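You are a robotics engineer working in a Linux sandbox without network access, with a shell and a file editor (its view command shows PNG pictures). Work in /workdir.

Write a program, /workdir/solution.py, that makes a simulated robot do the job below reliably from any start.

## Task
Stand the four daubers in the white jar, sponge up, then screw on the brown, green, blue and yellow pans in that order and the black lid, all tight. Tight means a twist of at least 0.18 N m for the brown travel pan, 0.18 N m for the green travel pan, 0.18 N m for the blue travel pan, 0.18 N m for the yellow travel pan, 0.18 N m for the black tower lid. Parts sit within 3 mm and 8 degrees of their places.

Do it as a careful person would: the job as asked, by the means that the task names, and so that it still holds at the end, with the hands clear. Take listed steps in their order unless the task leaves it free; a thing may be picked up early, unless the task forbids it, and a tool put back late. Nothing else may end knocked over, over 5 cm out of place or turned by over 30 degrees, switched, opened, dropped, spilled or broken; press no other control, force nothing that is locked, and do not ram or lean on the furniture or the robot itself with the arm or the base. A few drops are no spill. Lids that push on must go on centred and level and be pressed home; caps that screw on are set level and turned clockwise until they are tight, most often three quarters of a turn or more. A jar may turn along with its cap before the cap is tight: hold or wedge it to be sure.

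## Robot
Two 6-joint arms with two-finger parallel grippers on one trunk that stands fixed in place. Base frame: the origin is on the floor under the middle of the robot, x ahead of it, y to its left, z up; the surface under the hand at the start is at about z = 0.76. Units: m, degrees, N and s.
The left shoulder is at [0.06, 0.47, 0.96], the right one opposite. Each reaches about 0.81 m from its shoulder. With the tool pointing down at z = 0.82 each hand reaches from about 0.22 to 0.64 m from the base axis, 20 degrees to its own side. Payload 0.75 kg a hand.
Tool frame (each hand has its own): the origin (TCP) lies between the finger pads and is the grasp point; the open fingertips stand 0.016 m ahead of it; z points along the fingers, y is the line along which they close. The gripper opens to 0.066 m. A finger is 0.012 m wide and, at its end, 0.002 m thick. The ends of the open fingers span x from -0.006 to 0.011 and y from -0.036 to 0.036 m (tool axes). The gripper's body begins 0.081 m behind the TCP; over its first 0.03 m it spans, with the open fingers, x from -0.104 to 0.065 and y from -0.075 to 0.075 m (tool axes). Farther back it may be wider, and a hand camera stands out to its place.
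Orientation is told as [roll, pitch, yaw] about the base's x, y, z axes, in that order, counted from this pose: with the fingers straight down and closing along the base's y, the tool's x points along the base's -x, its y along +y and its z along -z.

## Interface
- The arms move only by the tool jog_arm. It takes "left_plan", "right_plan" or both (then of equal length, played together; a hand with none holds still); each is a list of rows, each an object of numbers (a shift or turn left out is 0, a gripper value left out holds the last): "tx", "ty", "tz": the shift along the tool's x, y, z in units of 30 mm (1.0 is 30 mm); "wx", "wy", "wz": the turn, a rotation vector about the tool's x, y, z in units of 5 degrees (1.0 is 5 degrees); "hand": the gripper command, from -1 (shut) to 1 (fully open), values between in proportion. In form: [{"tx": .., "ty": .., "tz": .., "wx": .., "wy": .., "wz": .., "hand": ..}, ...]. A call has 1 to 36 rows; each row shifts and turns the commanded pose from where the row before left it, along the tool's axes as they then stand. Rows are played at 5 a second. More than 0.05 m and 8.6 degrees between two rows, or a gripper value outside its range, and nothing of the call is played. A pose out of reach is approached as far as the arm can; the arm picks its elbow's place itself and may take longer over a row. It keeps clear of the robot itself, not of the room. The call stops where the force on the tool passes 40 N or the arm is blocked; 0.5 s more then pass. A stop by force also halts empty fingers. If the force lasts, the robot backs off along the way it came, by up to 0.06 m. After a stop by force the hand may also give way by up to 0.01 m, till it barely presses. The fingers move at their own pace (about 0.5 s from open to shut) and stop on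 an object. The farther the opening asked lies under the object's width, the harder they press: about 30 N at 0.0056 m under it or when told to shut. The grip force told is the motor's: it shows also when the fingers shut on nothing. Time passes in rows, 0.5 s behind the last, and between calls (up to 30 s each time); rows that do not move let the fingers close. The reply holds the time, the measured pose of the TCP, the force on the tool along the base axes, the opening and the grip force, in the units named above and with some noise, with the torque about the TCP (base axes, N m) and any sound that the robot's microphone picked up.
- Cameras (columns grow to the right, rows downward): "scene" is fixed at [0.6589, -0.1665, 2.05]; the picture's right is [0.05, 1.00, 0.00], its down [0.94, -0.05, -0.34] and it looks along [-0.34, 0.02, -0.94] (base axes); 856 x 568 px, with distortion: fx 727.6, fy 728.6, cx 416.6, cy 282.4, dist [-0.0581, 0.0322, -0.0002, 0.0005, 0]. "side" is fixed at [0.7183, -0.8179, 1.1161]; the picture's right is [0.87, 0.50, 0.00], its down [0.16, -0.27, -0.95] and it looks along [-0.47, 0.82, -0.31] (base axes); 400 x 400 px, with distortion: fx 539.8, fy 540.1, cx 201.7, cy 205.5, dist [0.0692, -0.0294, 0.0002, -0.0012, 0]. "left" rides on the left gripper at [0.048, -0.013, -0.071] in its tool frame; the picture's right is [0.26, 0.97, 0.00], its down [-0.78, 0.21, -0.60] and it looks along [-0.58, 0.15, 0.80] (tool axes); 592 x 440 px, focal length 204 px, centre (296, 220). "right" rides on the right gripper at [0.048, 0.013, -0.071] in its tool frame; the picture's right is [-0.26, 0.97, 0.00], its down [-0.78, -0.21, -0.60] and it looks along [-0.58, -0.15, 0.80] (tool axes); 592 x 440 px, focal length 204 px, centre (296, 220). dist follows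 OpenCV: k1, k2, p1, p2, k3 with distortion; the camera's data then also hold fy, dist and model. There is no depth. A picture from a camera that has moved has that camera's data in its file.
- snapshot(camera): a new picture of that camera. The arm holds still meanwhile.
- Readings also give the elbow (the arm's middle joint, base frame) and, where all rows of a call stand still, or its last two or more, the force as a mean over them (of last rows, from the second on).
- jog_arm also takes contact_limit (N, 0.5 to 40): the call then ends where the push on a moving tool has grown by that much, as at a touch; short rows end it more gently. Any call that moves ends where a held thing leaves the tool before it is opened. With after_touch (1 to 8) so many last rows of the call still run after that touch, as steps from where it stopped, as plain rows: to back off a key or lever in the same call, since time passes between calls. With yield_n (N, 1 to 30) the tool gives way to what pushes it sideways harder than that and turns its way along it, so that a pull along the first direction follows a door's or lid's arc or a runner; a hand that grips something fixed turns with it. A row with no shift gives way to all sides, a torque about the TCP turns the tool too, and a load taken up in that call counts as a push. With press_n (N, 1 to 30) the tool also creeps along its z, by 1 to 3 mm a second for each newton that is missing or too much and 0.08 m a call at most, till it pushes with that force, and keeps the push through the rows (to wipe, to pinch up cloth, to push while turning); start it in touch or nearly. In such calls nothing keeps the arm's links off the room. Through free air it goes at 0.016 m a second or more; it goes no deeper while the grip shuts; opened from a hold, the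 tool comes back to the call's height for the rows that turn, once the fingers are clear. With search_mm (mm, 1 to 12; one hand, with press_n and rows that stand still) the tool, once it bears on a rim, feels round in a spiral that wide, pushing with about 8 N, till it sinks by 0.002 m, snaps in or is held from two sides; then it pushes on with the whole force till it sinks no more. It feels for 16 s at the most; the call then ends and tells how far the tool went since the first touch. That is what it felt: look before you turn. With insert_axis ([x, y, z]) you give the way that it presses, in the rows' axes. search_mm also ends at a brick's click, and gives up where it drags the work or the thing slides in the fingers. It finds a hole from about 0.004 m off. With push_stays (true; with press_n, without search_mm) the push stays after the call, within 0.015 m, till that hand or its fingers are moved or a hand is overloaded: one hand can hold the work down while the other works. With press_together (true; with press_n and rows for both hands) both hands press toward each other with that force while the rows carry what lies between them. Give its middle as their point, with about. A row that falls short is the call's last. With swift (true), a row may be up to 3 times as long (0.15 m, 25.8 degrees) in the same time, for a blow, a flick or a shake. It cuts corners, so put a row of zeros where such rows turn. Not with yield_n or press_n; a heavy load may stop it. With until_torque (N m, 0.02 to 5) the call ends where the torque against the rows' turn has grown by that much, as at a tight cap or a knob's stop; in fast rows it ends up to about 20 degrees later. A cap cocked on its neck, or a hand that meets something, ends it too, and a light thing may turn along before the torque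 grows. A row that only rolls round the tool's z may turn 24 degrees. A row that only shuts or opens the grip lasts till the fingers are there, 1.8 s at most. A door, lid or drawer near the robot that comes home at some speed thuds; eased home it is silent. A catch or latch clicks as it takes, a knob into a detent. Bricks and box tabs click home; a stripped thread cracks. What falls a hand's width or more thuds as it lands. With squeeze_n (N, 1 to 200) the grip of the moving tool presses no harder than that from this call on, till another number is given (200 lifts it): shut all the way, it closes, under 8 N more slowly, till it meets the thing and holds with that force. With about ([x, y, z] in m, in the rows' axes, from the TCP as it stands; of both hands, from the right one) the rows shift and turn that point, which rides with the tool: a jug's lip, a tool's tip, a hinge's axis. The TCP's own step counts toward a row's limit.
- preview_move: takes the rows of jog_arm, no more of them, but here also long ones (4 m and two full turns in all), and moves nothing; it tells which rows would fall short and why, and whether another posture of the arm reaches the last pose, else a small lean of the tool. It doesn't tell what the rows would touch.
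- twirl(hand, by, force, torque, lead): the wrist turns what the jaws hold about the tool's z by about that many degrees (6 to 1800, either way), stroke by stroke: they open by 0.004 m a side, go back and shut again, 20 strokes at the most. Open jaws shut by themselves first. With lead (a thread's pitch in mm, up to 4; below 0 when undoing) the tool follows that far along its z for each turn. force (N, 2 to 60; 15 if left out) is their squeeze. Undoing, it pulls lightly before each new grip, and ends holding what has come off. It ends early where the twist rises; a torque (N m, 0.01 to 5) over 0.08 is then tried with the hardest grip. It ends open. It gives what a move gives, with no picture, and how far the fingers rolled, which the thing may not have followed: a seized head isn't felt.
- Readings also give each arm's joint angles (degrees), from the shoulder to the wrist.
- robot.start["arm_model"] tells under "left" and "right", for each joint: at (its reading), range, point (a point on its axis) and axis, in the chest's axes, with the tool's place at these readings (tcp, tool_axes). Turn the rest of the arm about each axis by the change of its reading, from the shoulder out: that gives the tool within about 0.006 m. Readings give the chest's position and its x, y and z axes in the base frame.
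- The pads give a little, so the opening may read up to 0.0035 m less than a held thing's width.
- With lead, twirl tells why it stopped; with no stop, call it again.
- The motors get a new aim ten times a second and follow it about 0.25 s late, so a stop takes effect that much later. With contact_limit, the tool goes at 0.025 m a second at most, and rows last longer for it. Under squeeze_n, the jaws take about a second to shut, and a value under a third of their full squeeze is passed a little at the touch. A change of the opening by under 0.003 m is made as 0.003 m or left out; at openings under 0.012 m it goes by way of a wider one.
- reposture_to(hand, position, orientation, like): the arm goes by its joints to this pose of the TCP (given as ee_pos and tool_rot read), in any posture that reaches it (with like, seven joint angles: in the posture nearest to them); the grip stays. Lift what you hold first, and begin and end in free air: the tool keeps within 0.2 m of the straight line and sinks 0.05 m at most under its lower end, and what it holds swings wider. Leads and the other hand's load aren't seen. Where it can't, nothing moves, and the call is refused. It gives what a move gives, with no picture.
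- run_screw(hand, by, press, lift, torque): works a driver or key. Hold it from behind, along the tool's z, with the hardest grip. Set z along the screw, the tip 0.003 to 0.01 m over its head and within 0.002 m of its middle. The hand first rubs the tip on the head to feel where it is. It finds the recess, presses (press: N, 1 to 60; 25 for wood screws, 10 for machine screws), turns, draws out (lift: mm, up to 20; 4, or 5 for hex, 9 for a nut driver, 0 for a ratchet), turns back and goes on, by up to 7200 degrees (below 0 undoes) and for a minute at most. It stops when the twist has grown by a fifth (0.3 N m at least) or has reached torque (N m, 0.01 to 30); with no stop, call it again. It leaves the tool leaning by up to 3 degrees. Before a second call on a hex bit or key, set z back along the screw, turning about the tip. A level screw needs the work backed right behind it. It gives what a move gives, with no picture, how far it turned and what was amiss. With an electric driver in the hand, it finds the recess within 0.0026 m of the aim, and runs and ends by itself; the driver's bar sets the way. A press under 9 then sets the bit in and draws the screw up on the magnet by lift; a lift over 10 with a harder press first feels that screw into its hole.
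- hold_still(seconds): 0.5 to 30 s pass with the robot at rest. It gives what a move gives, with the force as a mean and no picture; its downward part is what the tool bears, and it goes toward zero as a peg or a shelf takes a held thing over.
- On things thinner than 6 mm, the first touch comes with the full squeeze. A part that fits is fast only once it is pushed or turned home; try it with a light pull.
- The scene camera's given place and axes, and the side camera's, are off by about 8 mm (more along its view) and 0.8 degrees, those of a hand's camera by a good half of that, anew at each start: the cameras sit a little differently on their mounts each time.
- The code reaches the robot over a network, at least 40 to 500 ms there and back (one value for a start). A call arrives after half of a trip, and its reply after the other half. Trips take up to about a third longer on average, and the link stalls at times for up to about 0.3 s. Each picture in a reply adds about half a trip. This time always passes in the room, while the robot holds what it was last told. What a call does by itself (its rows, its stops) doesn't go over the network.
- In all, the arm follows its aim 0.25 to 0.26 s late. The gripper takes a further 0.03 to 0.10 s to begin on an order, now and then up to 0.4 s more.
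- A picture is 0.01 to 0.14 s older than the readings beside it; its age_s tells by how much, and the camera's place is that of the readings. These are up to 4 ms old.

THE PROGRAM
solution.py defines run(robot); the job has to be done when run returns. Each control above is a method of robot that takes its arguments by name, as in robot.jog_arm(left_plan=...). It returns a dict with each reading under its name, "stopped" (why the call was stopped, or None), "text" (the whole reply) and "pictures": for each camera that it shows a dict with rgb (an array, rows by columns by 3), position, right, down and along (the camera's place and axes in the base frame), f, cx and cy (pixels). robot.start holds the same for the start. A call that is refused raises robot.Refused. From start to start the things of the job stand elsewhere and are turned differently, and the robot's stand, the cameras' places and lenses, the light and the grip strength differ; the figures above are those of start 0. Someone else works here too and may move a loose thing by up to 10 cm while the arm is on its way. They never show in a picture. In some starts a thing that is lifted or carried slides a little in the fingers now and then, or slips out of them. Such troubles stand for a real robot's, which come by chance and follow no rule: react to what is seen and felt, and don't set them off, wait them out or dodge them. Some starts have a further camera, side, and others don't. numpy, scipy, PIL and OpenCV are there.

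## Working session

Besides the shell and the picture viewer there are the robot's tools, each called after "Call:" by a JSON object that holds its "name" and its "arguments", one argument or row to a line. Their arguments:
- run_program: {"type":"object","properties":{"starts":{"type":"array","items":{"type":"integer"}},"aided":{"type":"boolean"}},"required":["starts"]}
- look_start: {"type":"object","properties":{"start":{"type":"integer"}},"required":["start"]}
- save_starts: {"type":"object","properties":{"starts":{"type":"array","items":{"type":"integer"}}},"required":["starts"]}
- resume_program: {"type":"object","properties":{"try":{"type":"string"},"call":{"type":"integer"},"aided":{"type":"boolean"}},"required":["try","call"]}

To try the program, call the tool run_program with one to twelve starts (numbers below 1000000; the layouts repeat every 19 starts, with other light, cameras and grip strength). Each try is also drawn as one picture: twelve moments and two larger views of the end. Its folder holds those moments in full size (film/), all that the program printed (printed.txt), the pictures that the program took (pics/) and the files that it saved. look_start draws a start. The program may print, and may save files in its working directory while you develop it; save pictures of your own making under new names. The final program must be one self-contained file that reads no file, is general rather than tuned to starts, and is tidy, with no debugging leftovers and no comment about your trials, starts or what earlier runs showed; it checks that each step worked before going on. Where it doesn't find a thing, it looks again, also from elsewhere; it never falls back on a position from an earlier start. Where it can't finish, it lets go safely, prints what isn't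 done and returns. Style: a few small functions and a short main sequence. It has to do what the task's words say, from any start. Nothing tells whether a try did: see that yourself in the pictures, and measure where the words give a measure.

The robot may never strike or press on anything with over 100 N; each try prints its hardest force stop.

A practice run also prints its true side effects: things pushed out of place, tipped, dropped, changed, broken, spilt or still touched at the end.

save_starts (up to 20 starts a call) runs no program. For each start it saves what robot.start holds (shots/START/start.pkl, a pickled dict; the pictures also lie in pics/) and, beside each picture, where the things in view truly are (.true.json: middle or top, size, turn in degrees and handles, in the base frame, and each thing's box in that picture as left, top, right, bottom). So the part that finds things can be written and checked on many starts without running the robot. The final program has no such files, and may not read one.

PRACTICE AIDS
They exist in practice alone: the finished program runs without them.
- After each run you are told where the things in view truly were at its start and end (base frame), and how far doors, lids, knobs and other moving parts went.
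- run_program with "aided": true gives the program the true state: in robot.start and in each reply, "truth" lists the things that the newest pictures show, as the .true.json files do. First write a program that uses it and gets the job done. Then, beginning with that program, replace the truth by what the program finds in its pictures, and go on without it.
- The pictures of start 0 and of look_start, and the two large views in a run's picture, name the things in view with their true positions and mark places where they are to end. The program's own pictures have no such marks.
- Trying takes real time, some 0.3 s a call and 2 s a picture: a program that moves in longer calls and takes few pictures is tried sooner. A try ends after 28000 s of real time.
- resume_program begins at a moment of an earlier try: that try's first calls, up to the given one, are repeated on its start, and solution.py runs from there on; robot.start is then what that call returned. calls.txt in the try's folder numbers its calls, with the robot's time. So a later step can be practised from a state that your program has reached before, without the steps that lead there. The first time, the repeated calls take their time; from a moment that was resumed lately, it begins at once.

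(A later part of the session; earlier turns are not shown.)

```bash
cd /workdir; sed -n 1090,1450p solution.py
```

```text
def calibrate(arm):
    """Find the hand camera's mount and the arm's errors from looks at the board."""
    taken = []
    for x, y, z, azimuth in [(-0.06, 0.17, 0.15, 30), (-0.03, 0.19, 0.12, 75), (-0.05, 0.2, 0.12, 10),
                             (-0.06, 0.12, 0.13, 50), (0, 0.21, 0.17, 100), (-0.07, 0.16, 0.19, 0)]:
        goal = pointing([x, arm.sign * y, z], -arm.sign * azimuth)
        if arm.posture(goal) is None:
            continue
        arm.move(goal)
        taken.append((arm.snapshot(), arm.angles))
        mount = fit_mount([view for view, _ in taken], arm.side, arm.opening) if len(taken) > 2 else None
        if mount is None:
            continue
        arm.mount, now = mount, arm.angles
        for view, arm.angles in taken:
            arm.place_view(view)
            if fit_board(view):
                arm.learn(view)
        arm.angles = now
        if len(arm.looks) > 1:
            return
    raise Trouble("the %s hand's camera could not be calibrated" % arm.side)


def get_ready(job):
    view = scene_view(job)
    board = find_board(view)
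    if board is None:
        raise Trouble("the board was not found")
    for arm in (job.left, job.right):
        if len(arm.looks) < 2:
            arm.base = inverse(board)
            calibrate(arm)
            park(arm, [])
    job.scene_pose = view.pose


def sweep(job):
    """Views of the board and its surroundings from the hands."""
    for arm in (job.right, job.left):
        for x, y in ((-0.1, 0.24), (0.03, 0.24), (0.03, 0.08), (-0.1, 0.08)):
            goal = pointing([x, arm.sign * y, 0.18], 0)
            if arm.posture(goal) is not None:
                travel(arm, goal, job.others())
                yield arm.look()
        park(arm, job.others())


def pick_out(wanted, views, known=()):
    """The known parts and the wanted ones, each given by its kind and level, as far as the views show them."""
    found, missing = list(known), collections.Counter(wanted)
    for view in views:
        for kind, level in +missing:
            for part in find_parts(kind, view, level):
                if missing[kind, level] and all(
                        norm((part.top - other.top)[:2]) > max(radius(other.kind), 0.012) for other in found):
                    found.append(part)
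                    missing[kind, level] -= 1
        if not +missing:
            break
    return found


def survey(job, closely):
    """Find the tower and the loose parts.

    If the tower's tight top is hidden, the next cap is on it already. A cap that is not seen may be upside down.
    """
    caps = [(kind, 0.0) for kind in CAPS[job.caps_tight:]]
    top = (CAPS[job.caps_tight - 1], cap_level(job.caps_tight - 1)) if job.caps_tight else ("jar", 0.0)
    scene = [scene_view(job)]
    views, again = itertools.tee(itertools.chain(*((sweep(job), scene) if closely else (scene, sweep(job)))))
    found = pick_out(caps + [top] + [("dauber", 0.0)] * (4 - job.daubers_in), views)
    unseen = [(other_way_up(kind), 0.0) for kind, _ in caps if all(part.kind != kind for part in found)]
    found = pick_out(unseen, again, found)
    job.loose = [part for part in found if part.kind != top[0]]
    towers = [part for part in found if part.kind == top[0]]
    if not towers and caps and job.daubers_in == 4:
        job.loose = [part for part in found if name(part.kind) != caps[0][0]]
        towers = pick_out([(caps[0][0], cap_level(job.caps_tight))], scene)
    park_both(job)
    if not towers:
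        raise Trouble("the jar was not found")
    job.tower = towers[0]


# ---------------------------------------------------------------- taking parts and putting them down

def seen_again(view, part, trust=0.0):
    """The part as this view shows it, near where it was. With more trust, it takes more to overrule its pose."""
    def likelihood(other):
        pose, quality = fit_resting(other.kind, view, other.pose)
        return merit(view, other.at(pose), quality) + trust * (other is same)

    near = [other for other in find_parts(part.kind, view, part.level)
            if norm((other.top - part.top)[:2]) < (0.025 if part.kind == "dauber" else 0.12)]
    same = still_there(view, part) if part.kind == "dauber" or trust or not near else None
    if not near and not same:
        raise Trouble("the %s is not where it was" % part.kind)
    seen = max(near[:1] + ([same] if same else []), key=likelihood)
    return seen


def sits_well(arm, view):
    """Measure the load's place in the fingers anew; tells whether it has stayed where it was."""
    load, expected = arm.load, arm.pose @ arm.load.pose
    if load.kind == "dauber":
        pose, quality = fit_part("sponge", view, expected, HELD, (8, 5, 3, 2))
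    else:
        pose, quality = fit_part(load.kind, view, expected, SLID, (8, 5, 3))
        for _ in range(6):
            before, (pose, quality) = pose, fit_part(load.kind, view, pose, HELD)
            if norm((pose - before)[:3, 2]) < 0.02:
                break
    if quality < (0.38 if load.kind == "dauber" else 0.5):
        return False
    arm.load = load.at(inverse(arm.pose) @ pose)
    return norm((pose - expected)[:3, 3]) < 0.004


def look_with_load(arm):
    view = arm.look()
    if not sits_well(arm, view):
        raise Trouble("the %s has slipped in the fingers" % arm.load.kind)
    return view


def holds(arm, kind):
    return abs(arm.opening - 2 * radius(kind) + 0.0015) < 0.003


def grasp(job, arm, part, grip, azimuth):
    """Look at the part from above the grip and grip it. If it lies otherwise or is gripped badly, it stays."""
    if abs(arm.opening - grip.opening) > 0.003:
        arm.grip(grip.opening)
    tool = grip_pose(part.pose, grip, azimuth)
    try:
        travel(arm, raised(tool, HOVER), job.others())
        seen = job.replace(part, seen_again(arm.look(), part, 0.15 * job.second_looks))
        otherwise = norm((seen.pose - part.pose)[:3, 3]) > 0.007 or seen.pose[:3, 2] @ part.pose[:3, 2] < 0.995
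        job.second_looks = job.second_looks + 1 if otherwise else 0
        if otherwise:
            return seen
        tool = grip_pose(seen.pose, grip, azimuth)
        arm.move(raised(tool, height(seen.kind) + 0.012 - grip.along), 0.0012)
        arm.move(raised(tool, 0.006), 0.005, 0.012)
        arm.move(tool, 0.001, 0.012)
    except Trouble:
        arm.failed_grips.append(tool)
        raise
    arm.grip(0, squeeze_n=15 if seen.kind == "dauber" else 200)
    if not holds(arm, seen.kind) or abs(arm.miss(tool)[2]) > 0.0028:
        arm.grip(grip.opening, squeeze_n=200)
        lift(arm, 0.03)
        return seen
    in_hand = inverse(arm.pose) @ seen.pose
    in_hand[1, 3] -= carry(in_hand, UP * grip.along)[1]
    arm.load, arm.release = seen.at(in_hand), grip.opening
    job.replace(seen, None)
    return seen


def take(job, arm, part, grip, azimuth):
    seen = grasp(job, arm, part, grip, azimuth)
    if arm.load:
        lift(arm, 0.02)
    return seen


def tool_for(arm, pose, like):
    """The tool's pose, turned as little as may be from the given one, at which its load has this pose."""
    axis = like[:3, :3] @ arm.load.pose[:3, 2]
    rotation = turn(np.cross(axis, pose[:3, 2])) @ like[:3, :3]
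    return frame(rotation, pose[:3, 3] - rotation @ arm.load.pose[:3, 3])


def let_go(arm):
    arm.grip(arm.release, squeeze_n=200)
    arm.load = None
    lift(arm, 0.03)


def put_down(job, arm, goal, like, depth=0.001):
    """Set the load down with the goal's pose, or up to so much deeper, the tool being about as given.

    If it bears on something too soon, it is lifted again and the spot counts as taken by a thing of the jar's size.
    """
    travel(arm, raised(like, 0.03), job.others(), 0.004)
    sits_well(arm, arm.look())
    tool = tool_for(arm, goal.pose, like)
    lower(arm, raised(tool, -depth))
    if (arm.pose - tool)[2, 3] > 0.008:
        job.loose.append(Part("jar", upright(at_height(goal.foot[:2], 0)), 0.0))
        lift(arm, 0.02)
        raise Trouble("something is in the way under the %s" % goal.kind)
    let_go(arm)
    if job.tower is None:
        job.tower = goal
    else:
        job.loose.append(goal)


def free_spots(job, part, cost):
    """The spots on the board with room for the part and a finite cost, the cheapest and roomiest first."""
    spots = at_height(lattice(np.arange(-0.075, 0.076, 0.015), np.arange(-0.225, 0.226, 0.015)), 0)
    gaps = np.array([gap_to(spot[None], job.others(part)) for spot in spots]) - radius(part.kind)
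    costs = np.array([cost(spot) + 0.2 * norm(spot - part.foot) for spot in spots]) - 2 * np.minimum(gaps, 0.045)
    return [spots[i] for i in np.argsort(costs) if gaps[i] > 0.012 and np.isfinite(costs[i])]


def builder_cost(job, spot):
    """How awkward a spot is for the right hand to work at from straight above."""
    away, ahead = norm((spot - job.right.shoulder)[:2]), carry(inverse(job.right.stand), spot)[0]
    return np.inf if away > 0.57 or ahead < 0.27 else 3 * (max(away - 0.49, 0) + max(0.31 - ahead, 0))


def upright_grip(job, part, others):
    """The azimuth at which the right hand can take the part along its axis, or None."""
    return None if part.tilt > 45 else best_azimuth(job.right, part, grip_for(part), others, 0.045)


def can_go_on(job, part, others, halfway):
    """Whether the right hand can take the part along its axis, stand it up if it lies, or fetch it from halfway."""
    if part.tilt < 45 and not halfway:
        return upright_grip(job, part, others) is not None
    leans = (45, -45) if part.tilt > 45 else LEANS
    return any(best_azimuth(job.right, part, grip_for(part, lean), others, 0.06) is not None for lean in leans)


def plan_move(job, part, cost, halfway=False):
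    """A way to bring the part to a free spot, or None. A lying part is stood up, or else laid down elsewhere."""
    others, spots = job.others(part), free_spots(job, part, cost)
    groups = [(45, -45), (90, -90), (105, -105, 75, -75)] if part.tilt > 45 else [LEANS]
    for leans, spare in itertools.product(groups, (0.075, 0.025)):
        for lean, arm in itertools.product(leans, (job.left,) if halfway else (job.right, job.left)):
            grip, flat = grip_for(part, lean), abs(lean) > 60
            azimuth = best_azimuth(arm, part, grip, others, spare)
            rests = [lying(degrees) for degrees in range(0, 360, 45)] if flat else [np.eye(3)]
            for spot, rest in itertools.product(spots, rests) if azimuth is not None else ():
                goal = part.at(frame(rest, spot + UP * (radius(part.kind) if flat else part.level)))
                there = best_azimuth(arm, goal, grip, others, spare)
                if there is not None and can_go_on(job, goal, others, halfway):
                    return Move(arm, part, grip, azimuth, goal, grip_pose(goal.pose, grip, there))
    return None


def plan_room(job, part, cost):
    """A way to clear away a loose part that keeps this one from being moved, or None."""
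    nearest = sorted(job.others(part), key=lambda other: norm(other.foot - part.foot))
    for count in (1, 2):
        for gone in itertools.combinations([other for other in nearest if other is not job.tower], count):
            cleared = copy.copy(job)
            for other in gone:
                cleared.replace(other, None)
            later = plan_move(cleared, part, cost)
            move = later and plan_move(job, gone[0], lambda spot: builder_cost(job, spot) if min(
                norm(spot - part.foot), norm(spot - later.goal.foot)) > 0.075 else np.inf)
            if move:
                return move
    return None


def plan_halfway(job, part):
    """A way for the left hand to bring the part nearer to the right one, or None."""
    def away(spot):
        return norm(spot - job.right.shoulder)

    return plan_move(job, part, lambda spot: away(spot) if away(spot) < away(part.foot) - 0.03 else np.inf, True)


def move_part(job, part, cost):
    """Bring the part to a cheap spot, or move what is in the way, or bring it halfway; gives it as it is then."""
    move = plan_move(job, part, cost) or plan_room(job, part, cost) or plan_halfway(job, part)
    if move is None:
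        job.left.failed_grips, job.right.failed_grips = [], []
        raise Trouble("there is no way to move the %s" % part.kind)
    park(job.left if move.arm is job.right else job.right, job.others())
    moved = take(job, move.arm, move.part, move.grip, move.azimuth)
    if move.arm.load:
        put_down(job, move.arm, move.goal, move.tool)
        moved = move.goal
    return moved if move.part is part else part


def fetch(job, kind):
    """Get a part of this kind into the right hand, held along its axis: the handiest, or after a trouble another."""
    parts = [part for part in job.loose if part.kind == kind]
    if not parts:
        raise Trouble("no loose %s was found" % kind)
    parts.sort(key=lambda p: (upright_grip(job, p, job.others(p)) is None, norm(p.foot - job.tower.foot)))
    part = parts[job.retries % len(parts)]
    for _ in range(8):
        azimuth = upright_grip(job, part, job.others(part))
        if azimuth is None:
            part = move_part(job, part, lambda spot: builder_cost(job, spot))
        else:
            park(job.left, job.others())
            part = take(job, job.right, part, grip_for(part), azimuth)
            if job.right.load:
                return
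    raise Trouble("the %s could not be taken" % kind)


# ---------------------------------------------------------------- a place to build the tower

HOLD_HEIGHT, HOLD_LEVEL = 0.012, 0.092


def holder_azimuth(job, spot):
    return heading(job.left, spot) - 30


def holder_pose(job, place, back, lean=85, roll=0):
    """The left hand reaching from the side for a part's axis at this place, or so far back from there."""
    reaching = pointing(place, holder_azimuth(job, place), lean) @ frame(yaw(roll), 0)
    return reaching @ upright([-ROLL_AXIS, 0, -0.007 - back])


def site_cost(job, spot, limit):
    """How awkward a spot is for the right hand to build at while the left one holds."""
    cost = builder_cost(job, spot)
    if not np.isfinite(cost) or (np.abs(spot[:2]) > BOARD_HALF - 0.032).any():
        return np.inf
    spare = job.left.spare_reach(holder_pose(job, at_height(spot[:2], HOLD_LEVEL), 0))
    cost += 3 * max(0.09 - spare, 0)
    return cost if cost < limit else np.inf


def well_placed(job):
    spot = job.tower.foot
    return np.isfinite(site_cost(job, spot, 0.105)) and gap_to(spot[None], job.loose) > radius("jar") + 0.008


def builder_azimuth(job):
    """The way that the right hand faces over the tower; after a trouble it tries another."""
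    return heading(job.right, job.tower.foot) - 20 * (job.retries % 3)


def viewpoint(job):
    """The right hand's pose at which its camera is straight above the tower."""
    azimuth = builder_azimuth(job)
    return pointing(job.tower.top + yaw(azimuth)[:, 0] * 0.045 + UP * 0.062, azimuth)


def view_tower(job):
    """Find the tower anew with the right hand's camera."""
    arm = job.right
    for _ in range(3):
        before = job.tower
        travel(arm, viewpoint(job), job.others())
        view = look_with_load(arm) if arm.load else arm.look()
        job.tower = seen_again(view, before)
        if norm(job.tower.foot - before.foot) < 0.012:
            return view
        if not well_placed(job):
            break
    raise Trouble("the jar has been moved")
```

```bash
cd /workdir; sed -n 1450,1794p solution.py
```

```text
# ---------------------------------------------------------------- the daubers

JAR_FLOOR, DIVIDER_TOP, SLOT_RADIUS = 0.0048, 0.0256, 0.0134


def empty_slots(job):
    """The directions from the jar's middle to its empty compartments."""
    view = view_tower(job)
    angle, clear = divider_angle(view, job.tower.pose)
    if clear < 0.1:
        raise Trouble("the jar's compartments cannot be made out")
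    ways = [yaw(angle + 45 + 90 * i)[:, 0] for i in range(4)]
    patch = at_height(lattice(*[np.linspace(-0.003, 0.003, 5)] * 2), JAR_FLOOR + height("dauber"))
    rim = circle(0.0232, 10) + UP * height("jar")

    def brightness(points):
        return np.median(view.sample(view.project(carry(job.tower.pose, points)))[:, 1])

    empty = [way for way in ways if brightness(patch + SLOT_RADIUS * way) < 0.45 * brightness(rim)]
    job.daubers_in = 4 - len(empty)
    return empty


def lower_into(job, way):
    """Lower the held dauber into the compartment that lies this way; tells whether it got past the divider."""
    arm, like = job.right, pointing(job.tower.foot, builder_azimuth(job))

    def tool(out, level):
        return tool_for(arm, upright(job.tower.foot + out * way + UP * level), like)

    arm.move(tool(SLOT_RADIUS - 0.002, 0.041), 0.0015, 0.012)
    look_with_load(arm)
    arm.move(tool(SLOT_RADIUS - 0.0015, 0.034), 0.0015, 0.012)
    arm.move(tool(SLOT_RADIUS + 0.001, DIVIDER_TOP + 0.005), 0.001, 0.012)
    lower(arm, tool(SLOT_RADIUS + 0.001, height("jar") + 0.001 - (arm.load.pose[2, 3] - 0.016)))
    look_with_load(arm)
    return carry(arm.pose, arm.load.foot)[2] < DIVIDER_TOP - 0.0018


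def stand_dauber(job):
    """Stand one more dauber in the jar."""
    arm = job.right
    if all(part.kind != "dauber" for part in job.loose) and not empty_slots(job):
        return
    fetch(job, "dauber")
    empty = empty_slots(job)
    if not empty:
        raise Trouble("the jar is full")
    farthest = max(empty, key=lambda way: way @ yaw(builder_azimuth(job))[:, 0])
    for _ in range(4):
        if lower_into(job, farthest):
            break
        arm.move(raised(arm.pose, 0.025), 0.004, 0.012)
        view_tower(job)
    else:
        raise Trouble("a dauber does not go into the jar")
    arm.release = 0.021
    let_go(arm)
    if len(empty_slots(job)) >= len(empty):
        raise Trouble("a dauber is not in the jar")


# ---------------------------------------------------------------- the pans and the lid

PRESS, WIND_UP, RUN_DOWN, TIGHT = 4, 155, 270, 0.5


def twist(arm, degrees, **options):
    """Turn the load clockwise about its own axis; gives the torque that this takes at the end."""
    count = int(np.ceil(abs(degrees) / 7))
    arm.jog([{"wz": degrees / count / 5}] * count + [{}, {}], about=[*arm.load.pose[:2, 3].tolist(), 0], **options)
    return arm.reply["right_moment"][2]


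def press_on(job):
    """Set the held cap level on the tower's neck and press it lightly. On the jar's thin rim it feels its way."""
    arm = job.right
    seat = upright(job.tower.foot + UP * cap_level(job.caps_tight))
    like = pointing(seat[:3, 3], builder_azimuth(job) + WIND_UP)
    for rise, within in ((0.017, 0.002), (0.009, 0.0012)):
        arm.move(raised(tool_for(arm, seat, like), rise), within, 0.02)
        look_with_load(arm)
    arm.move(raised(tool_for(arm, seat, like), 0.008), 0.0008, 0.012)
    arm.load = arm.load._replace(level=cap_level(job.caps_tight))
    arm.follow(arm.route(raised(tool_for(arm, seat, like), 0.001), 0.003))
    if job.tower.kind == "jar" and carry(arm.pose, arm.load.foot)[2] > 0.003:
        arm.jog([{}] * 4, press_n=PRESS, search_mm=3)
    else:
        arm.jog([{}] * 8, press_n=PRESS, push_stays=True)


def is_down(arm):
    """Whether the held cap is low enough to be round the neck rather than on top of it."""
    look_with_load(arm)
    return abs(carry(arm.pose, arm.load.foot)[2]) < 0.003


def came_along(job):
    """Lift the cap and look where the tower stood; tells whether the tower hangs on the cap."""
    arm = job.right
    arm.move(raised(arm.pose, 0.02), 0.004, 0.012)
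    travel(arm, viewpoint(job), job.loose)
    view = look_with_load(arm)
    return not (find_parts(job.tower.kind, view, job.tower.level) or still_there(view, job.tower))


def caught(job):
    """Whether the cap is on the start of the thread. In doubt it is lifted, and set back if the tower hangs on it."""
    if is_down(job.right):
        return True
    if not came_along(job):
        return False
    press_on(job)
    return True


def set_cap(job):
    """Get the next cap onto the tower's thread and run it down; gives the tower's spot."""
    arm = job.right
    fetch(job, CAPS[job.caps_tight])
    for _ in range(5):
        view_tower(job)
        if norm(arm.load.pose[:2, 2]) > 0.09:
            raise Trouble("the %s is held askew" % arm.load.kind)
        press_on(job)
        if caught(job):
            twist(arm, RUN_DOWN, press_n=PRESS, push_stays=True)
            if is_down(arm) or came_along(job):
                spot, job.tower = job.tower.foot, None
                return spot
        arm.load = arm.load._replace(level=0.0)
    raise Trouble("the %s does not go onto the neck" % arm.load.kind)


def turn_against_holder(job):
    """With the jar in the left hand's grip, turn the top cap for one stroke; tells whether it became tight."""
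    arm, holder = job.right, job.left
    holder.grip(0, squeeze_n=200)
    if not holds(holder, "jar"):
        raise Trouble("the left hand missed the jar")
    turned, stiff, torque = 0, 0, 0.0
    while torque < TIGHT and stiff < 22 and turned < 52:
        step = 5 if torque < 0.2 else 3 if torque < 0.3 else 1.25
        turned, torque = turned + step, twist(arm, step)
        stiff += step * (torque > 0.33)
    holder.grip(0.066)
    tight = (torque >= TIGHT or stiff >= 22) and holds(arm, arm.load.kind)
    if tight:
        print("Tight: %s, turned with %.2f N m against %.2f N m in the holding hand."
              % (arm.load.kind, torque, -arm.reply["left_moment"][2]))
    return tight


def turn_tight(job, standing):
    """Hold the tower above where it stood and turn its top cap, stroke by stroke; tells whether it became tight."""
    arm, holder = job.right, job.left
    like = grip_pose(standing.pose, grip_for(standing), holder_azimuth(job, standing.foot) + 40)
    for _ in range(13):
        arm.move(raised(tool_for(arm, standing.pose, like), HOLD_LEVEL - HOLD_HEIGHT), 0.003)
        look_with_load(arm)
        place = carry(arm.pose @ arm.load.pose, UP * (HOLD_HEIGHT - arm.load.level))
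        if norm(holder.pose[:3, 3] - place) > 0.05:
            holder.move(holder_pose(job, place, 0.05), 0.003)
            holder.look()
        holder.move(holder_pose(job, place, 0), 0.002, 0.012)
        if turn_against_holder(job):
            return True
    return False


def sits_flush(job):
    """Whether the tower's top cap is level and at its proper height."""
    view = view_tower(job)
    pose, _ = fit_part(job.tower.kind, view, job.tower.pose, FREE)
    return abs(pose[2, 3] - job.tower.level) <= 0.003 and job.tower.at(pose).tilt <= 7


def tighten(job, spot):
    """Lift the tower by its top cap, have the left hand hold the jar, turn the cap tight and set the tower back."""
    arm, holder = job.right, job.left
    standing = arm.load.at(upright(spot + UP * arm.load.level))
    travel(holder, holder_pose(job, spot + UP * HOLD_LEVEL, 0.13), job.others())
    holder.look()
    lift(arm, 0.02)
    try:
        tight = turn_tight(job, standing)
    finally:
        if holder.opening < 0.06:
            holder.grip(0.066)
        holder.move(holder.pose @ upright([0, 0, -0.12]))
    put_down(job, arm, standing, grip_pose(standing.pose, grip_for(standing), holder_azimuth(job, spot) + 20))
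    if not tight:
        raise Trouble("the %s does not get tight" % standing.kind)
    if not sits_flush(job):
        raise Trouble("the %s does not sit flush" % standing.kind)
    job.caps_tight += 1


def retake_cap(job):
    """Take the tower by a top cap that is on but not yet tight."""
    azimuth = upright_grip(job, job.tower, job.loose)
    if azimuth is None:
        raise Trouble("the tower cannot be gripped")
    tower = take(job, job.right, job.tower, grip_for(job.tower), azimuth)
    if not job.right.load:
        raise Trouble("the tower has been moved")
    return tower.foot


# ---------------------------------------------------------------- a cap that has landed upside down

SKIRT = 0.0135


def turning_place(job):
    """A place above the board at which the left hand has room to roll round."""
    arm, holder = job.right, job.left
    spots = free_spots(job, arm.load.at(arm.pose @ arm.load.pose), lambda spot: site_cost(job, spot, 0.2))
    for level, spot in itertools.product((0.13, 0.17, 0.21), spots):
        place = spot + UP * level
        tools = [holder_pose(job, place, back, 90, roll)
                 for roll in (0, 180, 90, 270, 135, 225) for back in (0, 0.07, 0.14)]
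        roomy = all(clearance(holder, tool, 0.066, job.others()) > 0.008 for tool in tools)
        if roomy and all(holder.posture(tool) is not None for tool in tools[:6]):
            if arm.spare_reach(pointing(place + UP * (HOVER + 0.02), 0)) > 0.01:
                return place
    raise Trouble("there is no room to turn the %s over" % name(arm.load.kind))


def pass_and_roll(job, azimuth):
    """The left hand takes the right one's cap by its skirt and rolls half round, and the right one grips it again."""
    arm, holder = job.right, job.left
    look_with_load(arm)
    cap = arm.load.at(arm.pose @ arm.load.pose)
    place = cap.top - UP * SKIRT / 2
    holder.move(holder_pose(job, place, 0.05, 90, 180), 0.003)
    holder.look()
    holder.move(holder_pose(job, place, 0.003, 90, 180), 0.001, 0.012)
    holder.grip(0, squeeze_n=200)
    if not holds(holder, cap.kind):
        raise Trouble("the left hand missed the %s" % cap.kind)
    holder.load = Part(other_way_up(cap.kind), inverse(holder.pose) @ frame(DOWNWARD, cap.top), 0.0)
    let_go(arm)
    lift(arm, 0.025)
    holder.move(holder_pose(job, place, 0.003, 90, 0), 0.002)
    foot = carry(holder.pose, holder.load.foot)
    cap = Part(holder.load.kind, upright(foot), foot[2])
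    for _ in range(3):
        cap = grasp(job, arm, cap, grip_for(cap), azimuth)
        if arm.load:
            arm.load = arm.load._replace(level=0.0)
            return
    raise Trouble("the %s could not be taken back" % cap.kind)


def turn_over(job, kind):
    """Fetch this upturned cap, turn it the right way up and put it down."""
    arm, holder = job.right, job.left
    fetch(job, kind)
    place = turning_place(job)
    azimuth = holder_azimuth(job, place) + 90
    held = upright(place - UP * (height(kind) - SKIRT / 2))
    travel(arm, tool_for(arm, held, pointing(place, azimuth)), job.others(), 0.003)
    travel(holder, holder_pose(job, place, 0.14, 90, 180), job.others())
    holder.look()
    try:
        pass_and_roll(job, azimuth)
    finally:
        if arm.load:
            holder.grip(0.066)
            holder.load = None
        holder.move(holder.pose @ upright([0, 0, -0.12]))
    park(holder, job.others())
    put_aside(job, arm)


# ---------------------------------------------------------------- the job

def put_aside(job, arm):
    """Stand the load on a free spot nearby, if the hand reaches one; a dauber held level is laid there."""
    load = arm.load.at(arm.pose @ arm.load.pose)
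    rest = upright(UP * load.level)
    if load.tilt > 60:
        rest = frame(lying(np.degrees(np.arctan2(load.pose[1, 2], load.pose[0, 2]))), UP * radius(load.kind))
    for spot in free_spots(job, load, lambda spot: 0):
        goal = load.at(upright(spot) @ rest)
        like = tool_for(arm, goal.pose, arm.pose)
        handy = arm.spare_reach(like) > 0.04 and arm.posture(like) is not None
        if handy and clearance(arm, like, arm.release, job.others()) > 0.003:
            put_down(job, arm, goal, like, load.level + 0.002)
            return


def recover(job):
    """Put down what a hand still holds, on a free spot or else right below, and let go."""
    for arm in (job.left, job.right):
        for _ in range(2):
            with contextlib.suppress(Trouble):
                if arm.load and arm.opening > 0.004:
                    put_aside(job, arm)
        with contextlib.suppress(Trouble):
            if arm.load and arm.opening > 0.004:
                lower(arm, raised(arm.pose, -carry(arm.pose, shell(arm.load))[:, 2].min()))
        with contextlib.suppress(Trouble):
            if arm.load or arm.opening < 0.06:
                let_go(arm)
            if arm is job.left and job.right.load:
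                park(arm, job.others())


def next_step(job):
    cap = CAPS[job.caps_tight]
    if not well_placed(job):
        move_part(job, job.tower, lambda spot: site_cost(job, spot, 0.08))
    elif job.daubers_in < 4:
        stand_dauber(job)
    elif any(part.kind == other_way_up(cap) for part in job.loose):
        turn_over(job, other_way_up(cap))
    else:
        tighten(job, retake_cap(job) if job.tower.kind == cap else set_cap(job))


def run(robot):
    job, troubles = Job(robot), 0
    for _ in range(60):
        try:
            if job.scene_pose is None:
                get_ready(job)
            survey(job, closely=job.retries % 3 == 2)
            if job.caps_tight == len(CAPS):
                print("The daubers are in the jar, and the pans and the lid are on and tight.")
                return
            next_step(job)
            job.retries = 0
        except Trouble as trouble:
            print("Trouble:", trouble)
            recover(job)
            troubles, job.retries = troubles + 1, job.retries + 1
            if troubles > 15:
                break
    with contextlib.suppress(Trouble):
        park_both(job)
    print("Not done: %d daubers are not in the jar; not on and tight: %s."
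          % (4 - job.daubers_in, ", ".join(CAPS[job.caps_tight:])))
```

View /workdir/start0/pics/000_scene.png

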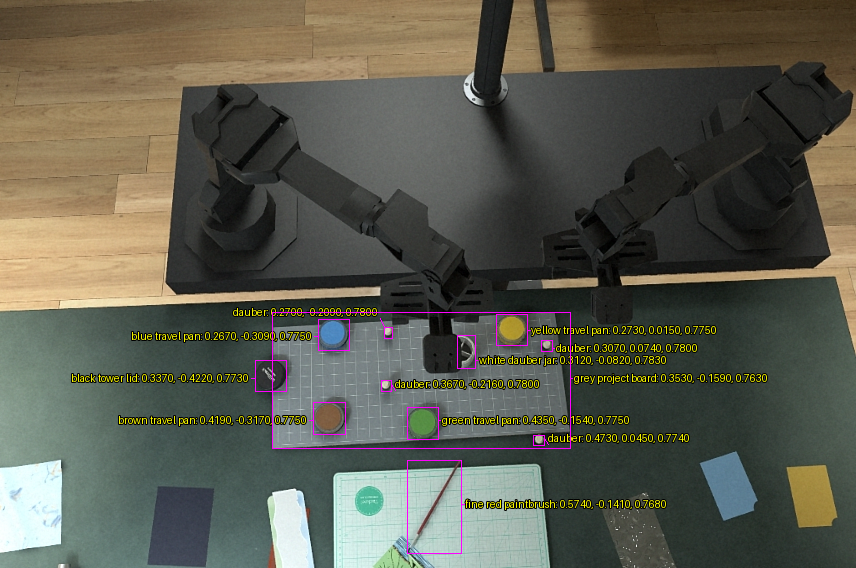

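Call:
{"name": "run_program", "arguments": {
  "starts": [322,323,324,325,326,327,328,329,330,331]
}}

```text
start 322: the program ran to its end; ended at 1547 s after 796 calls; force stops 0; side effects: none; picture: runs/065_start322/film.png
truly, at the start (base frame, m): white dauber jar middle [0.376, 0.208, 0.783], turned 159.0 degrees; dauber middle [0.259, 0.142, 0.78], turned -104.0 degrees; dauber middle [0.244, -0.073, 0.78], turned -143.0 degrees; dauber middle [0.391, 0.144, 0.78], turned 2.0 degrees; dauber middle [0.257, -0.016, 0.78], turned -64.0 degrees; brown travel pan middle [0.461, -0.221, 0.773], turned -37.0 degrees; green travel pan middle [0.309, 0.13, 0.775], turned 3.0 degrees; blue travel pan middle [0.3, -0.143, 0.775], turned 91.0 degrees; yellow travel pan middle [0.449, 0.127, 0.774], turned -13.0 degrees; black tower lid middle [0.359, -0.053, 0.773], turned 135.0 degrees; grey project board middle [0.332, -0.027, 0.763], turned -89.0 degrees; fine red paintbrush middle [0.574, 0.059, 0.768], turned -33.0 degrees; red rubber stamp strip middle [0.677, -0.194, 0.762], turned -99.0 degrees; landscape card middle [0.698, 0.012, 0.767], turned -136.0 degrees; cloud stencil pack middle [0.672, -0.174, 0.764], turned -81.0 degrees; glass craft mat middle [0.69, 0.067, 0.762], turned -90.0 degrees
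truly, at the end (base frame, m): white dauber jar middle [0.408, -0.117, 0.783], turned 158.0 degrees; dauber middle [0.397, -0.124, 0.784], turned 153.0 degrees; dauber middle [0.422, -0.113, 0.784], turned -103.0 degrees; dauber middle [0.413, -0.131, 0.784], turned 142.0 degrees; dauber middle [0.404, -0.106, 0.784], turned 1.0 degrees; brown travel pan middle [0.408, -0.117, 0.805], turned 75.0 degrees; green travel pan middle [0.408, -0.117, 0.819], turned 49.0 degrees; blue travel pan middle [0.408, -0.117, 0.833], turned -32.0 degrees; yellow travel pan middle [0.408, -0.117, 0.847], turned 179.0 degrees; black tower lid middle [0.408, -0.117, 0.858], turned 84.0 degrees; blue card offcut middle [0.565, 0.57, 0.76], turned 14.0 degrees; navy card middle [0.59, -0.37, 0.76], turned -4.0 degrees
Tight: brown, turned with 0.55 N m against 0.43 N m in the holding hand.
Tight: green, turned with 0.50 N m against 0.37 N m in the holding hand.
Tight: blue, turned with 0.68 N m against 0.52 N m in the holding hand.
Tight: yellow, turned with 0.58 N m against 0.52 N m in the holding hand.
Tight: lid, turned with 0.64 N m against 0.42 N m in the holding hand.
The daubers are in the jar, and the pans and the lid are on and tight.

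start 323: the program ran to its end; ended at 1174 s after 662 calls; force stops 0; side effects: none; picture: runs/065_start323/film.png
truly, at the start (base frame, m): white dauber jar middle [0.312, -0.082, 0.783], turned -116.0 degrees; dauber middle [0.27, -0.209, 0.78], turned -97.0 degrees; dauber middle [0.473, 0.045, 0.774], turned -143.0 degrees; dauber middle [0.367, -0.216, 0.78], turned -169.0 degrees; dauber middle [0.307, 0.074, 0.78], turned -167.0 degrees; brown travel pan middle [0.419, -0.317, 0.775], turned -124.0 degrees; green travel pan middle [0.435, -0.154, 0.775], turned -65.0 degrees; blue travel pan middle [0.267, -0.309, 0.775], turned -112.0 degrees; yellow travel pan middle [0.273, 0.015, 0.775], turned 79.0 degrees; black tower lid middle [0.337, -0.422, 0.773], turned -137.0 degrees; grey project board middle [0.353, -0.159, 0.763], turned -89.0 degrees; fine red paintbrush middle [0.574, -0.141, 0.768], turned -33.0 degrees
truly, at the end (base frame, m): white dauber jar middle [0.309, -0.08, 0.783], turned 153.0 degrees; dauber middle [0.313, -0.094, 0.784], turned -162.0 degrees; dauber middle [0.303, -0.067, 0.784], turned 140.0 degrees; dauber middle [0.322, -0.078, 0.784], turned 111.0 degrees; dauber middle [0.296, -0.083, 0.784], turned -67.0 degrees; brown travel pan middle [0.309, -0.08, 0.805], turned 33.0 degrees; green travel pan middle [0.309, -0.08, 0.819], turned 104.0 degrees; blue travel pan middle [0.309, -0.08, 0.833], turned 99.0 degrees; yellow travel pan middle [0.309, -0.08, 0.847], turned -92.0 degrees; black tower lid middle [0.309, -0.08, 0.858], turned 57.0 degrees; grey project board middle [0.353, -0.159, 0.763], turned -89.0 degrees; blue card offcut middle [0.565, 0.37, 0.76], turned 14.0 degrees
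Tight: brown, turned with 0.53 N m against 0.43 N m in the holding hand.
Tight: green, turned with 0.60 N m against 0.54 N m in the holding hand.
Tight: blue, turned with 0.64 N m against 0.57 N m in the holding hand.
Tight: yellow, turned with 0.67 N m against 0.53 N m in the holding hand.
Tight: lid, turned with 0.57 N m against 0.41 N m in the holding hand.
The daubers are in the jar, and the pans and the lid are on and tight.

start 324: the program ran to its end; ended at 1198 s after 691 calls; force stops 0; side effects: none; picture: runs/065_start324/film.png
truly, at the start (base frame, m): white dauber jar middle [0.393, -0.112, 0.783], turned 97.0 degrees; dauber middle [0.454, -0.057, 0.78], turned 176.0 degrees; dauber middle [0.425, -0.22, 0.78], turned 116.0 degrees; dauber middle [0.329, 0.005, 0.78], turned -98.0 degrees; dauber middle [0.524, -0.056, 0.774], turned -7.0 degrees; brown travel pan middle [0.302, -0.242, 0.775], turned -2.0 degrees; green travel pan middle [0.355, 0.13, 0.775], turned -60.0 degrees; blue travel pan middle [0.485, -0.146, 0.775], turned 173.0 degrees; yellow travel pan middle [0.469, 0.013, 0.775], turned 14.0 degrees; black tower lid middle [0.421, -0.302, 0.773], turned 116.0 degrees; grey project board middle [0.386, -0.09, 0.763], turned -91.0 degrees; fine red paintbrush middle [0.624, -0.041, 0.768], turned -33.0 degrees
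truly, at the end (base frame, m): white dauber jar middle [0.392, -0.108, 0.783], turned 87.0 degrees; dauber middle [0.384, -0.096, 0.784], turned 175.0 degrees; dauber middle [0.401, -0.1, 0.784], turned 128.0 degrees; dauber middle [0.403, -0.119, 0.784], turned -127.0 degrees; dauber middle [0.383, -0.116, 0.784], turned -56.0 degrees; brown travel pan middle [0.392, -0.108, 0.805], turned -118.0 degrees; green travel pan middle [0.392, -0.108, 0.819], turned -136.0 degrees; blue travel pan middle [0.392, -0.108, 0.833], turned 25.0 degrees; yellow travel pan middle [0.392, -0.108, 0.847], turned -123.0 degrees; black tower lid middle [0.392, -0.108, 0.858], turned 11.0 degrees; blue card offcut middle [0.615, 0.47, 0.76], turned 14.0 degrees
Tight: brown, turned with 0.57 N m against 0.44 N m in the holding hand.
Tight: green, turned with 0.68 N m against 0.54 N m in the holding hand.
Tight: blue, turned with 0.80 N m against 0.61 N m in the holding hand.
Tight: yellow, turned with 0.66 N m against 0.50 N m in the holding hand.
Tight: lid, turned with 0.63 N m against 0.52 N m in the holding hand.
The daubers are in the jar, and the pans and the lid are on and tight.

start 325: the program ran to its end; ended at 1290 s after 723 calls; force stops 0; side effects: none; picture: runs/065_start325/film.png
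truly, at the start (base frame, m): white dauber jar middle [0.299, 0.03, 0.783], turned 17.0 degrees; dauber middle [0.363, -0.167, 0.78], turned 167.0 degrees; dauber middle [0.376, 0.149, 0.78], turned 80.0 degrees; dauber middle [0.478, -0.072, 0.774], turned 89.0 degrees; dauber middle [0.368, -0.041, 0.78], turned -136.0 degrees; brown travel pan middle [0.441, -0.132, 0.775], turned 122.0 degrees; green travel pan middle [0.311, 0.182, 0.775], turned -24.0 degrees; blue travel pan middle [0.286, -0.152, 0.775], turned 123.0 degrees; yellow travel pan middle [0.475, 0.179, 0.773], turned 81.0 degrees; black tower lid middle [0.269, -0.235, 0.773], turned -85.0 degrees; grey project board middle [0.348, 0.007, 0.763], turned -90.0 degrees; fine red paintbrush middle [0.574, -0.041, 0.768], turned -33.0 degrees; empty cellophane sleeve middle [0.642, 0.299, 0.76], its own corners [[0.569, 0.324, 0.76], [0.589, 0.242, 0.761], [0.715, 0.274, 0.762], [0.695, 0.356, 0.762]], 100% lying open; blue card offcut middle [0.565, 0.47, 0.76], turned 14.0 degrees; glass craft mat middle [0.69, -0.033, 0.762], turned -90.0 degrees; landscape card middle [0.698, -0.088, 0.767], turned -136.0 degrees
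truly, at the end (base frame, m): white dauber jar middle [0.319, -0.051, 0.783], turned -54.0 degrees; dauber middle [0.317, -0.065, 0.784], turned 90.0 degrees; dauber middle [0.305, -0.047, 0.784], turned -42.0 degrees; dauber middle [0.321, -0.037, 0.784], turned -27.0 degrees; dauber middle [0.333, -0.053, 0.784], turned 177.0 degrees; brown travel pan middle [0.319, -0.051, 0.805], turned -91.0 degrees; green travel pan middle [0.319, -0.051, 0.819], turned 145.0 degrees; blue travel pan middle [0.319, -0.051, 0.833], turned -29.0 degrees; yellow travel pan middle [0.319, -0.051, 0.847], turned 164.0 degrees; black tower lid middle [0.319, -0.051, 0.858], turned 140.0 degrees; blue card offcut middle [0.565, 0.47, 0.76], turned 14.0 degrees; navy card middle [0.59, -0.47, 0.76], turned -4.0 degrees
Tight: brown, turned with 0.51 N m against 0.34 N m in the holding hand.
Tight: green, turned with 0.88 N m against 0.68 N m in the holding hand.
Tight: blue, turned with 0.69 N m against 0.44 N m in the holding hand.
Tight: yellow, turned with 0.57 N m against 0.44 N m in the holding hand.
Tight: lid, turned with 0.65 N m against 0.48 N m in the holding hand.
The daubers are in the jar, and the pans and the lid are on and tight.

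start 326: the program ran to its end; ended at 1372 s after 754 calls; force stops 0; side effects: none; picture: runs/065_start326/film.png
truly, at the start (base frame, m): white dauber jar middle [0.347, -0.073, 0.783], turned -15.0 degrees; dauber middle [0.261, -0.1, 0.767], turned 91.0 degrees; dauber middle [0.424, -0.096, 0.78], turned -28.0 degrees; dauber middle [0.526, -0.156, 0.774], turned -180.0 degrees; dauber middle [0.48, 0.039, 0.78], turned 126.0 degrees; brown travel pan middle [0.514, -0.238, 0.774], turned 92.0 degrees; green travel pan middle [0.32, 0.146, 0.775], turned -118.0 degrees; blue travel pan middle [0.395, -0.18, 0.775], turned 89.0 degrees; yellow travel pan middle [0.498, 0.113, 0.775], turned 0.0 degrees; black tower lid middle [0.438, -0.273, 0.773], turned 71.0 degrees; grey project board middle [0.395, -0.033, 0.763], turned -90.0 degrees; fine red paintbrush middle [0.624, -0.091, 0.768], turned -33.0 degrees; empty cellophane sleeve middle [0.692, 0.249, 0.76], its own corners [[0.619, 0.274, 0.76], [0.639, 0.192, 0.761], [0.765, 0.224, 0.762], [0.745, 0.306, 0.762]], 100% lying open
truly, at the end (base frame, m): white dauber jar middle [0.354, -0.068, 0.783], turned -67.0 degrees; dauber middle [0.349, -0.081, 0.784], turned 27.0 degrees; dauber middle [0.367, -0.072, 0.784], turned -136.0 degrees; dauber middle [0.359, -0.054, 0.784], turned 98.0 degrees; dauber middle [0.342, -0.064, 0.784], turned -25.0 degrees; brown travel pan middle [0.354, -0.068, 0.805], turned 158.0 degrees; green travel pan middle [0.354, -0.068, 0.819], turned 74.0 degrees; blue travel pan middle [0.354, -0.068, 0.833], turned -43.0 degrees; yellow travel pan middle [0.354, -0.068, 0.847], turned -42.0 degrees; black tower lid middle [0.354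, -0.068, 0.858], turned -51.0 degrees
Tight: brown, turned with 0.79 N m against 0.65 N m in the holding hand.
Tight: green, turned with 0.70 N m against 0.59 N m in the holding hand.
Tight: blue, turned with 0.53 N m against 0.42 N m in the holding hand.
Tight: yellow, turned with 0.65 N m against 0.54 N m in the holding hand.
Tight: lid, turned with 0.68 N m against 0.52 N m in the holding hand.
The daubers are in the jar, and the pans and the lid are on and tight.

start 327: the program ran to its end; ended at 1447 s after 776 calls; force stops 0; side effects: none; picture: runs/065_start327/film.png
truly, at the start (base frame, m): white dauber jar middle [0.382, -0.124, 0.783], turned 98.0 degrees; dauber middle [0.445, 0.082, 0.78], turned -33.0 degrees; dauber middle [0.457, -0.093, 0.78], turned -25.0 degrees; dauber middle [0.414, 0.049, 0.78], turned -175.0 degrees; dauber middle [0.373, 0.032, 0.78], turned -20.0 degrees; brown travel pan middle [0.283, -0.35, 0.775], turned 116.0 degrees; green travel pan middle [0.296, 0.0, 0.775], turned -50.0 degrees; blue travel pan middle [0.257, -0.125, 0.775], turned -92.0 degrees; yellow travel pan middle [0.297, 0.09, 0.775], turned -171.0 degrees; black tower lid middle [0.442, -0.398, 0.771], turned 167.0 degrees; grey project board middle [0.353, -0.129, 0.763], turned -85.0 degrees; fine red paintbrush middle [0.574, -0.141, 0.768], turned -33.0 degrees; landscape card middle [0.698, -0.188, 0.767], turned -136.0 degrees; red rubber stamp strip middle [0.677, -0.394, 0.762], turned -99.0 degrees; cloud stencil pack middle [0.672, -0.374, 0.764], turned -81.0 degrees; glass craft mat middle [0.69, -0.133, 0.762], turned -90.0 degrees
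truly, at the end (base frame, m): white dauber jar middle [0.382, -0.123, 0.783], turned 84.0 degrees; dauber middle [0.37, -0.132, 0.784], turned 84.0 degrees; dauber middle [0.392, -0.115, 0.784], turned -81.0 degrees; dauber middle [0.372, -0.112, 0.784], turned -140.0 degrees; dauber middle [0.392, -0.133, 0.784], turned 9.0 degrees; brown travel pan middle [0.382, -0.123, 0.805], turned 11.0 degrees; green travel pan middle [0.382, -0.123, 0.819], turned 169.0 degrees; blue travel pan middle [0.382, -0.123, 0.833], turned 168.0 degrees; yellow travel pan middle [0.382, -0.123, 0.847], turned -35.0 degrees; black tower lid middle [0.382, -0.123, 0.858], turned 5.0 degrees; blue card offcut middle [0.565, 0.37, 0.76], turned 14.0 degrees; grey project board middle [0.352, -0.129, 0.763], turned -85.0 degrees; navy card middle [0.59, -0.57, 0.76], turned -4.0 degrees
Tight: brown, turned with 0.51 N m against 0.34 N m in the holding hand.
Tight: green, turned with 0.52 N m against 0.35 N m in the holding hand.
Tight: blue, turned with 0.57 N m against 0.39 N m in the holding hand.
Tight: yellow, turned with 0.66 N m against 0.45 N m in the holding hand.
Tight: lid, turned with 0.52 N m against 0.40 N m in the holding hand.
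The daubers are in the jar, and the pans and the lid are on and tight.

start 328: the program ran to its end; ended at 1561 s after 736 calls; force stops 0; side effects: none; picture: runs/065_start328/film.png
truly, at the start (base frame, m): white dauber jar middle [0.314, -0.07, 0.783], turned 158.0 degrees; dauber middle [0.338, -0.216, 0.78], turned 93.0 degrees; dauber middle [0.421, 0.176, 0.78], turned 102.0 degrees; dauber middle [0.277, -0.269, 0.78], turned 160.0 degrees; dauber middle [0.51, -0.248, 0.767], turned 90.0 degrees; brown travel pan middle [0.471, -0.316, 0.775], turned -121.0 degrees; green travel pan middle [0.437, -0.043, 0.775], turned -31.0 degrees; blue travel pan middle [0.423, -0.182, 0.775], turned -112.0 degrees; yellow travel pan middle [0.301, 0.112, 0.775], turned -48.0 degrees; black tower lid middle [0.335, -0.311, 0.773], turned 113.0 degrees; grey project board middle [0.386, -0.065, 0.763], turned -92.0 degrees
truly, at the end (base frame, m): white dauber jar middle [0.315, -0.065, 0.783], turned 76.0 degrees; dauber middle [0.323, -0.078, 0.784], turned 34.0 degrees; dauber middle [0.307, -0.052, 0.784], turned 0.0 degrees; dauber middle [0.328, -0.057, 0.784], turned 110.0 degrees; dauber middle [0.302, -0.072, 0.784], turned 45.0 degrees; brown travel pan middle [0.315, -0.065, 0.805], turned 20.0 degrees; green travel pan middle [0.315, -0.065, 0.819], turned 157.0 degrees; blue travel pan middle [0.315, -0.065, 0.833], turned 99.0 degrees; yellow travel pan middle [0.315, -0.065, 0.847], turned -112.0 degrees; black tower lid middle [0.315, -0.065, 0.858], turned -18.0 degrees
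Tight: brown, turned with 0.63 N m against 0.45 N m in the holding hand.
Tight: green, turned with 0.52 N m against 0.50 N m in the holding hand.
Tight: blue, turned with 0.53 N m against 0.45 N m in the holding hand.
Tight: yellow, turned with 0.63 N m against 0.45 N m in the holding hand.
Tight: lid, turned with 0.57 N m against 0.47 N m in the holding hand.
The daubers are in the jar, and the pans and the lid are on and tight.

start 329: the program ran to its end; ended at 1647 s after 928 calls; force stops 0; side effects: none; picture: runs/065_start329/film.png
truly, at the start (base frame, m): white dauber jar middle [0.381, -0.093, 0.783], turned -44.0 degrees; dauber middle [0.222, -0.106, 0.767], turned 95.0 degrees; dauber middle [0.341, 0.098, 0.78], turned -112.0 degrees; dauber middle [0.426, 0.194, 0.78], turned -17.0 degrees; dauber middle [0.426, 0.062, 0.78], turned 127.0 degrees; brown travel pan middle [0.457, -0.272, 0.775], turned -97.0 degrees; green travel pan middle [0.364, 0.162, 0.775], turned 65.0 degrees; blue travel pan middle [0.464, -0.15, 0.775], turned 81.0 degrees; yellow travel pan middle [0.27, -0.04, 0.775], turned 58.0 degrees; black tower lid middle [0.354, -0.305, 0.771], turned 77.0 degrees; grey project board middle [0.352, -0.035, 0.763], turned -89.0 degrees; fine red paintbrush middle [0.574, -0.041, 0.768], turned -33.0 degrees; empty cellophane sleeve middle [0.642, 0.299, 0.76], its own corners [[0.569, 0.324, 0.76], [0.589, 0.242, 0.761], [0.715, 0.274, 0.762], [0.695, 0.356, 0.762]], 100% lying open; glass craft mat middle [0.69, -0.033, 0.762], turned -90.0 degrees
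truly, at the end (base frame, m): white dauber jar middle [0.385, -0.09, 0.783], turned 23.0 degrees; dauber middle [0.371, -0.086, 0.784], turned 36.0 degrees; dauber middle [0.378, -0.103, 0.784], turned -157.0 degrees; dauber middle [0.398, -0.096, 0.784], turned 146.0 degrees; dauber middle [0.389, -0.076, 0.784], turned -139.0 degrees; brown travel pan middle [0.385, -0.09, 0.805], turned 162.0 degrees; green travel pan middle [0.385, -0.09, 0.819], turned -25.0 degrees; blue travel pan middle [0.385, -0.09, 0.833], turned -64.0 degrees; yellow travel pan middle [0.385, -0.09, 0.847], turned -53.0 degrees; black tower lid middle [0.385, -0.09, 0.858], turned 74.0 degrees; navy card middle [0.59, -0.47, 0.76], turned -4.0 degrees
Trouble: the dauber is not where it was
Trouble: the brown is held askew
Tight: brown, turned with 0.51 N m against 0.41 N m in the holding hand.
Trouble: the green has slipped in the fingers
Trouble: the green has slipped in the fingers
Tight: green, turned with 0.52 N m against 0.36 N m in the holding hand.
Tight: blue, turned with 0.80 N m against 0.61 N m in the holding hand.
Tight: yellow, turned with 0.59 N m against 0.47 N m in the holding hand.
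Trouble: the lid has slipped in the fingers
Tight: lid, turned with 0.51 N m against 0.37 N m in the holding hand.
The daubers are in the jar, and the pans and the lid are on and tight.

start 330: the program ran to its end; ended at 1284 s after 689 calls; force stops 0; side effects: none; picture: runs/065_start330/film.png
truly, at the start (base frame, m): white dauber jar middle [0.402, 0.15, 0.783], turned -173.0 degrees; dauber middle [0.456, 0.065, 0.78], turned -125.0 degrees; dauber middle [0.53, -0.184, 0.774], turned 93.0 degrees; dauber middle [0.322, -0.087, 0.78], turned -45.0 degrees; dauber middle [0.432, -0.225, 0.78], turned 149.0 degrees; brown travel pan middle [0.379, -0.153, 0.775], turned 5.0 degrees; green travel pan middle [0.444, -0.077, 0.775], turned 61.0 degrees; blue travel pan middle [0.347, -0.276, 0.775], turned 35.0 degrees; yellow travel pan middle [0.39, 0.065, 0.775], turned 9.0 degrees; black tower lid middle [0.313, -0.365, 0.771], turned -2.0 degrees; grey project board middle [0.394, -0.091, 0.763], turned -92.0 degrees
truly, at the end (base frame, m): white dauber jar middle [0.322, -0.021, 0.783], turned 97.0 degrees; dauber middle [0.31, -0.013, 0.784], turned -50.0 degrees; dauber middle [0.312, -0.033, 0.784], turned -34.0 degrees; dauber middle [0.333, -0.029, 0.784], turned -112.0 degrees; dauber middle [0.331, -0.01, 0.784], turned 84.0 degrees; brown travel pan middle [0.322, -0.021, 0.805], turned 178.0 degrees; green travel pan middle [0.322, -0.021, 0.819], turned -110.0 degrees; blue travel pan middle [0.322, -0.021, 0.833], turned -111.0 degrees; yellow travel pan middle [0.322, -0.021, 0.847], turned 72.0 degrees; black tower lid middle [0.322, -0.021, 0.858], turned -162.0 degrees; blue card offcut middle [0.615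, 0.42, 0.76], turned 14.0 degrees
Tight: brown, turned with 0.66 N m against 0.50 N m in the holding hand.
Tight: green, turned with 0.88 N m against 0.76 N m in the holding hand.
Tight: blue, turned with 0.65 N m against 0.52 N m in the holding hand.
Tight: yellow, turned with 0.59 N m against 0.43 N m in the holding hand.
Tight: lid, turned with 0.54 N m against 0.39 N m in the holding hand.
The daubers are in the jar, and the pans and the lid are on and tight.

start 331: the program ran to its end; ended at 1367 s after 736 calls; force stops 0; side effects: none; picture: runs/065_start331/film.png
truly, at the start (base frame, m): white dauber jar middle [0.373, 0.142, 0.783], turned 55.0 degrees; dauber middle [0.395, -0.073, 0.78], turned -96.0 degrees; dauber middle [0.47, 0.002, 0.78], turned -179.0 degrees; dauber middle [0.508, 0.011, 0.78], turned 91.0 degrees; dauber middle [0.475, -0.056, 0.78], turned -60.0 degrees; brown travel pan middle [0.506, -0.174, 0.775], turned -16.0 degrees; green travel pan middle [0.333, -0.034, 0.775], turned 120.0 degrees; blue travel pan middle [0.357, -0.143, 0.775], turned 80.0 degrees; yellow travel pan middle [0.47, 0.139, 0.775], turned -54.0 degrees; black tower lid middle [0.357, -0.242, 0.773], turned -98.0 degrees; grey project board middle [0.413, -0.02, 0.763], turned -92.0 degrees; fine red paintbrush middle [0.624, 0.009, 0.768], turned -33.0 degrees
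truly, at the end (base frame, m): white dauber jar middle [0.422, -0.113, 0.783], turned 141.0 degrees; dauber middle [0.419, -0.099, 0.784], turned -178.0 degrees; dauber middle [0.407, -0.113, 0.784], turned -137.0 degrees; dauber middle [0.423, -0.128, 0.784], turned 94.0 degrees; dauber middle [0.436, -0.112, 0.784], turned 2.0 degrees; brown travel pan middle [0.422, -0.113, 0.805], turned -156.0 degrees; green travel pan middle [0.422, -0.113, 0.819], turned 0.0 degrees; blue travel pan middle [0.422, -0.113, 0.833], turned -32.0 degrees; yellow travel pan middle [0.422, -0.113, 0.847], turned 166.0 degrees; black tower lid middle [0.422, -0.113, 0.858], turned 156.0 degrees
Tight: brown, turned with 0.82 N m against 0.58 N m in the holding hand.
Tight: green, turned with 0.88 N m against 0.67 N m in the holding hand.
Tight: blue, turned with 0.52 N m against 0.40 N m in the holding hand.
Tight: yellow, turned with 0.50 N m against 0.34 N m in the holding hand.
Tight: lid, turned with 0.65 N m against 0.57 N m in the holding hand.
The daubers are in the jar, and the pans and the lid are on and tight.
```

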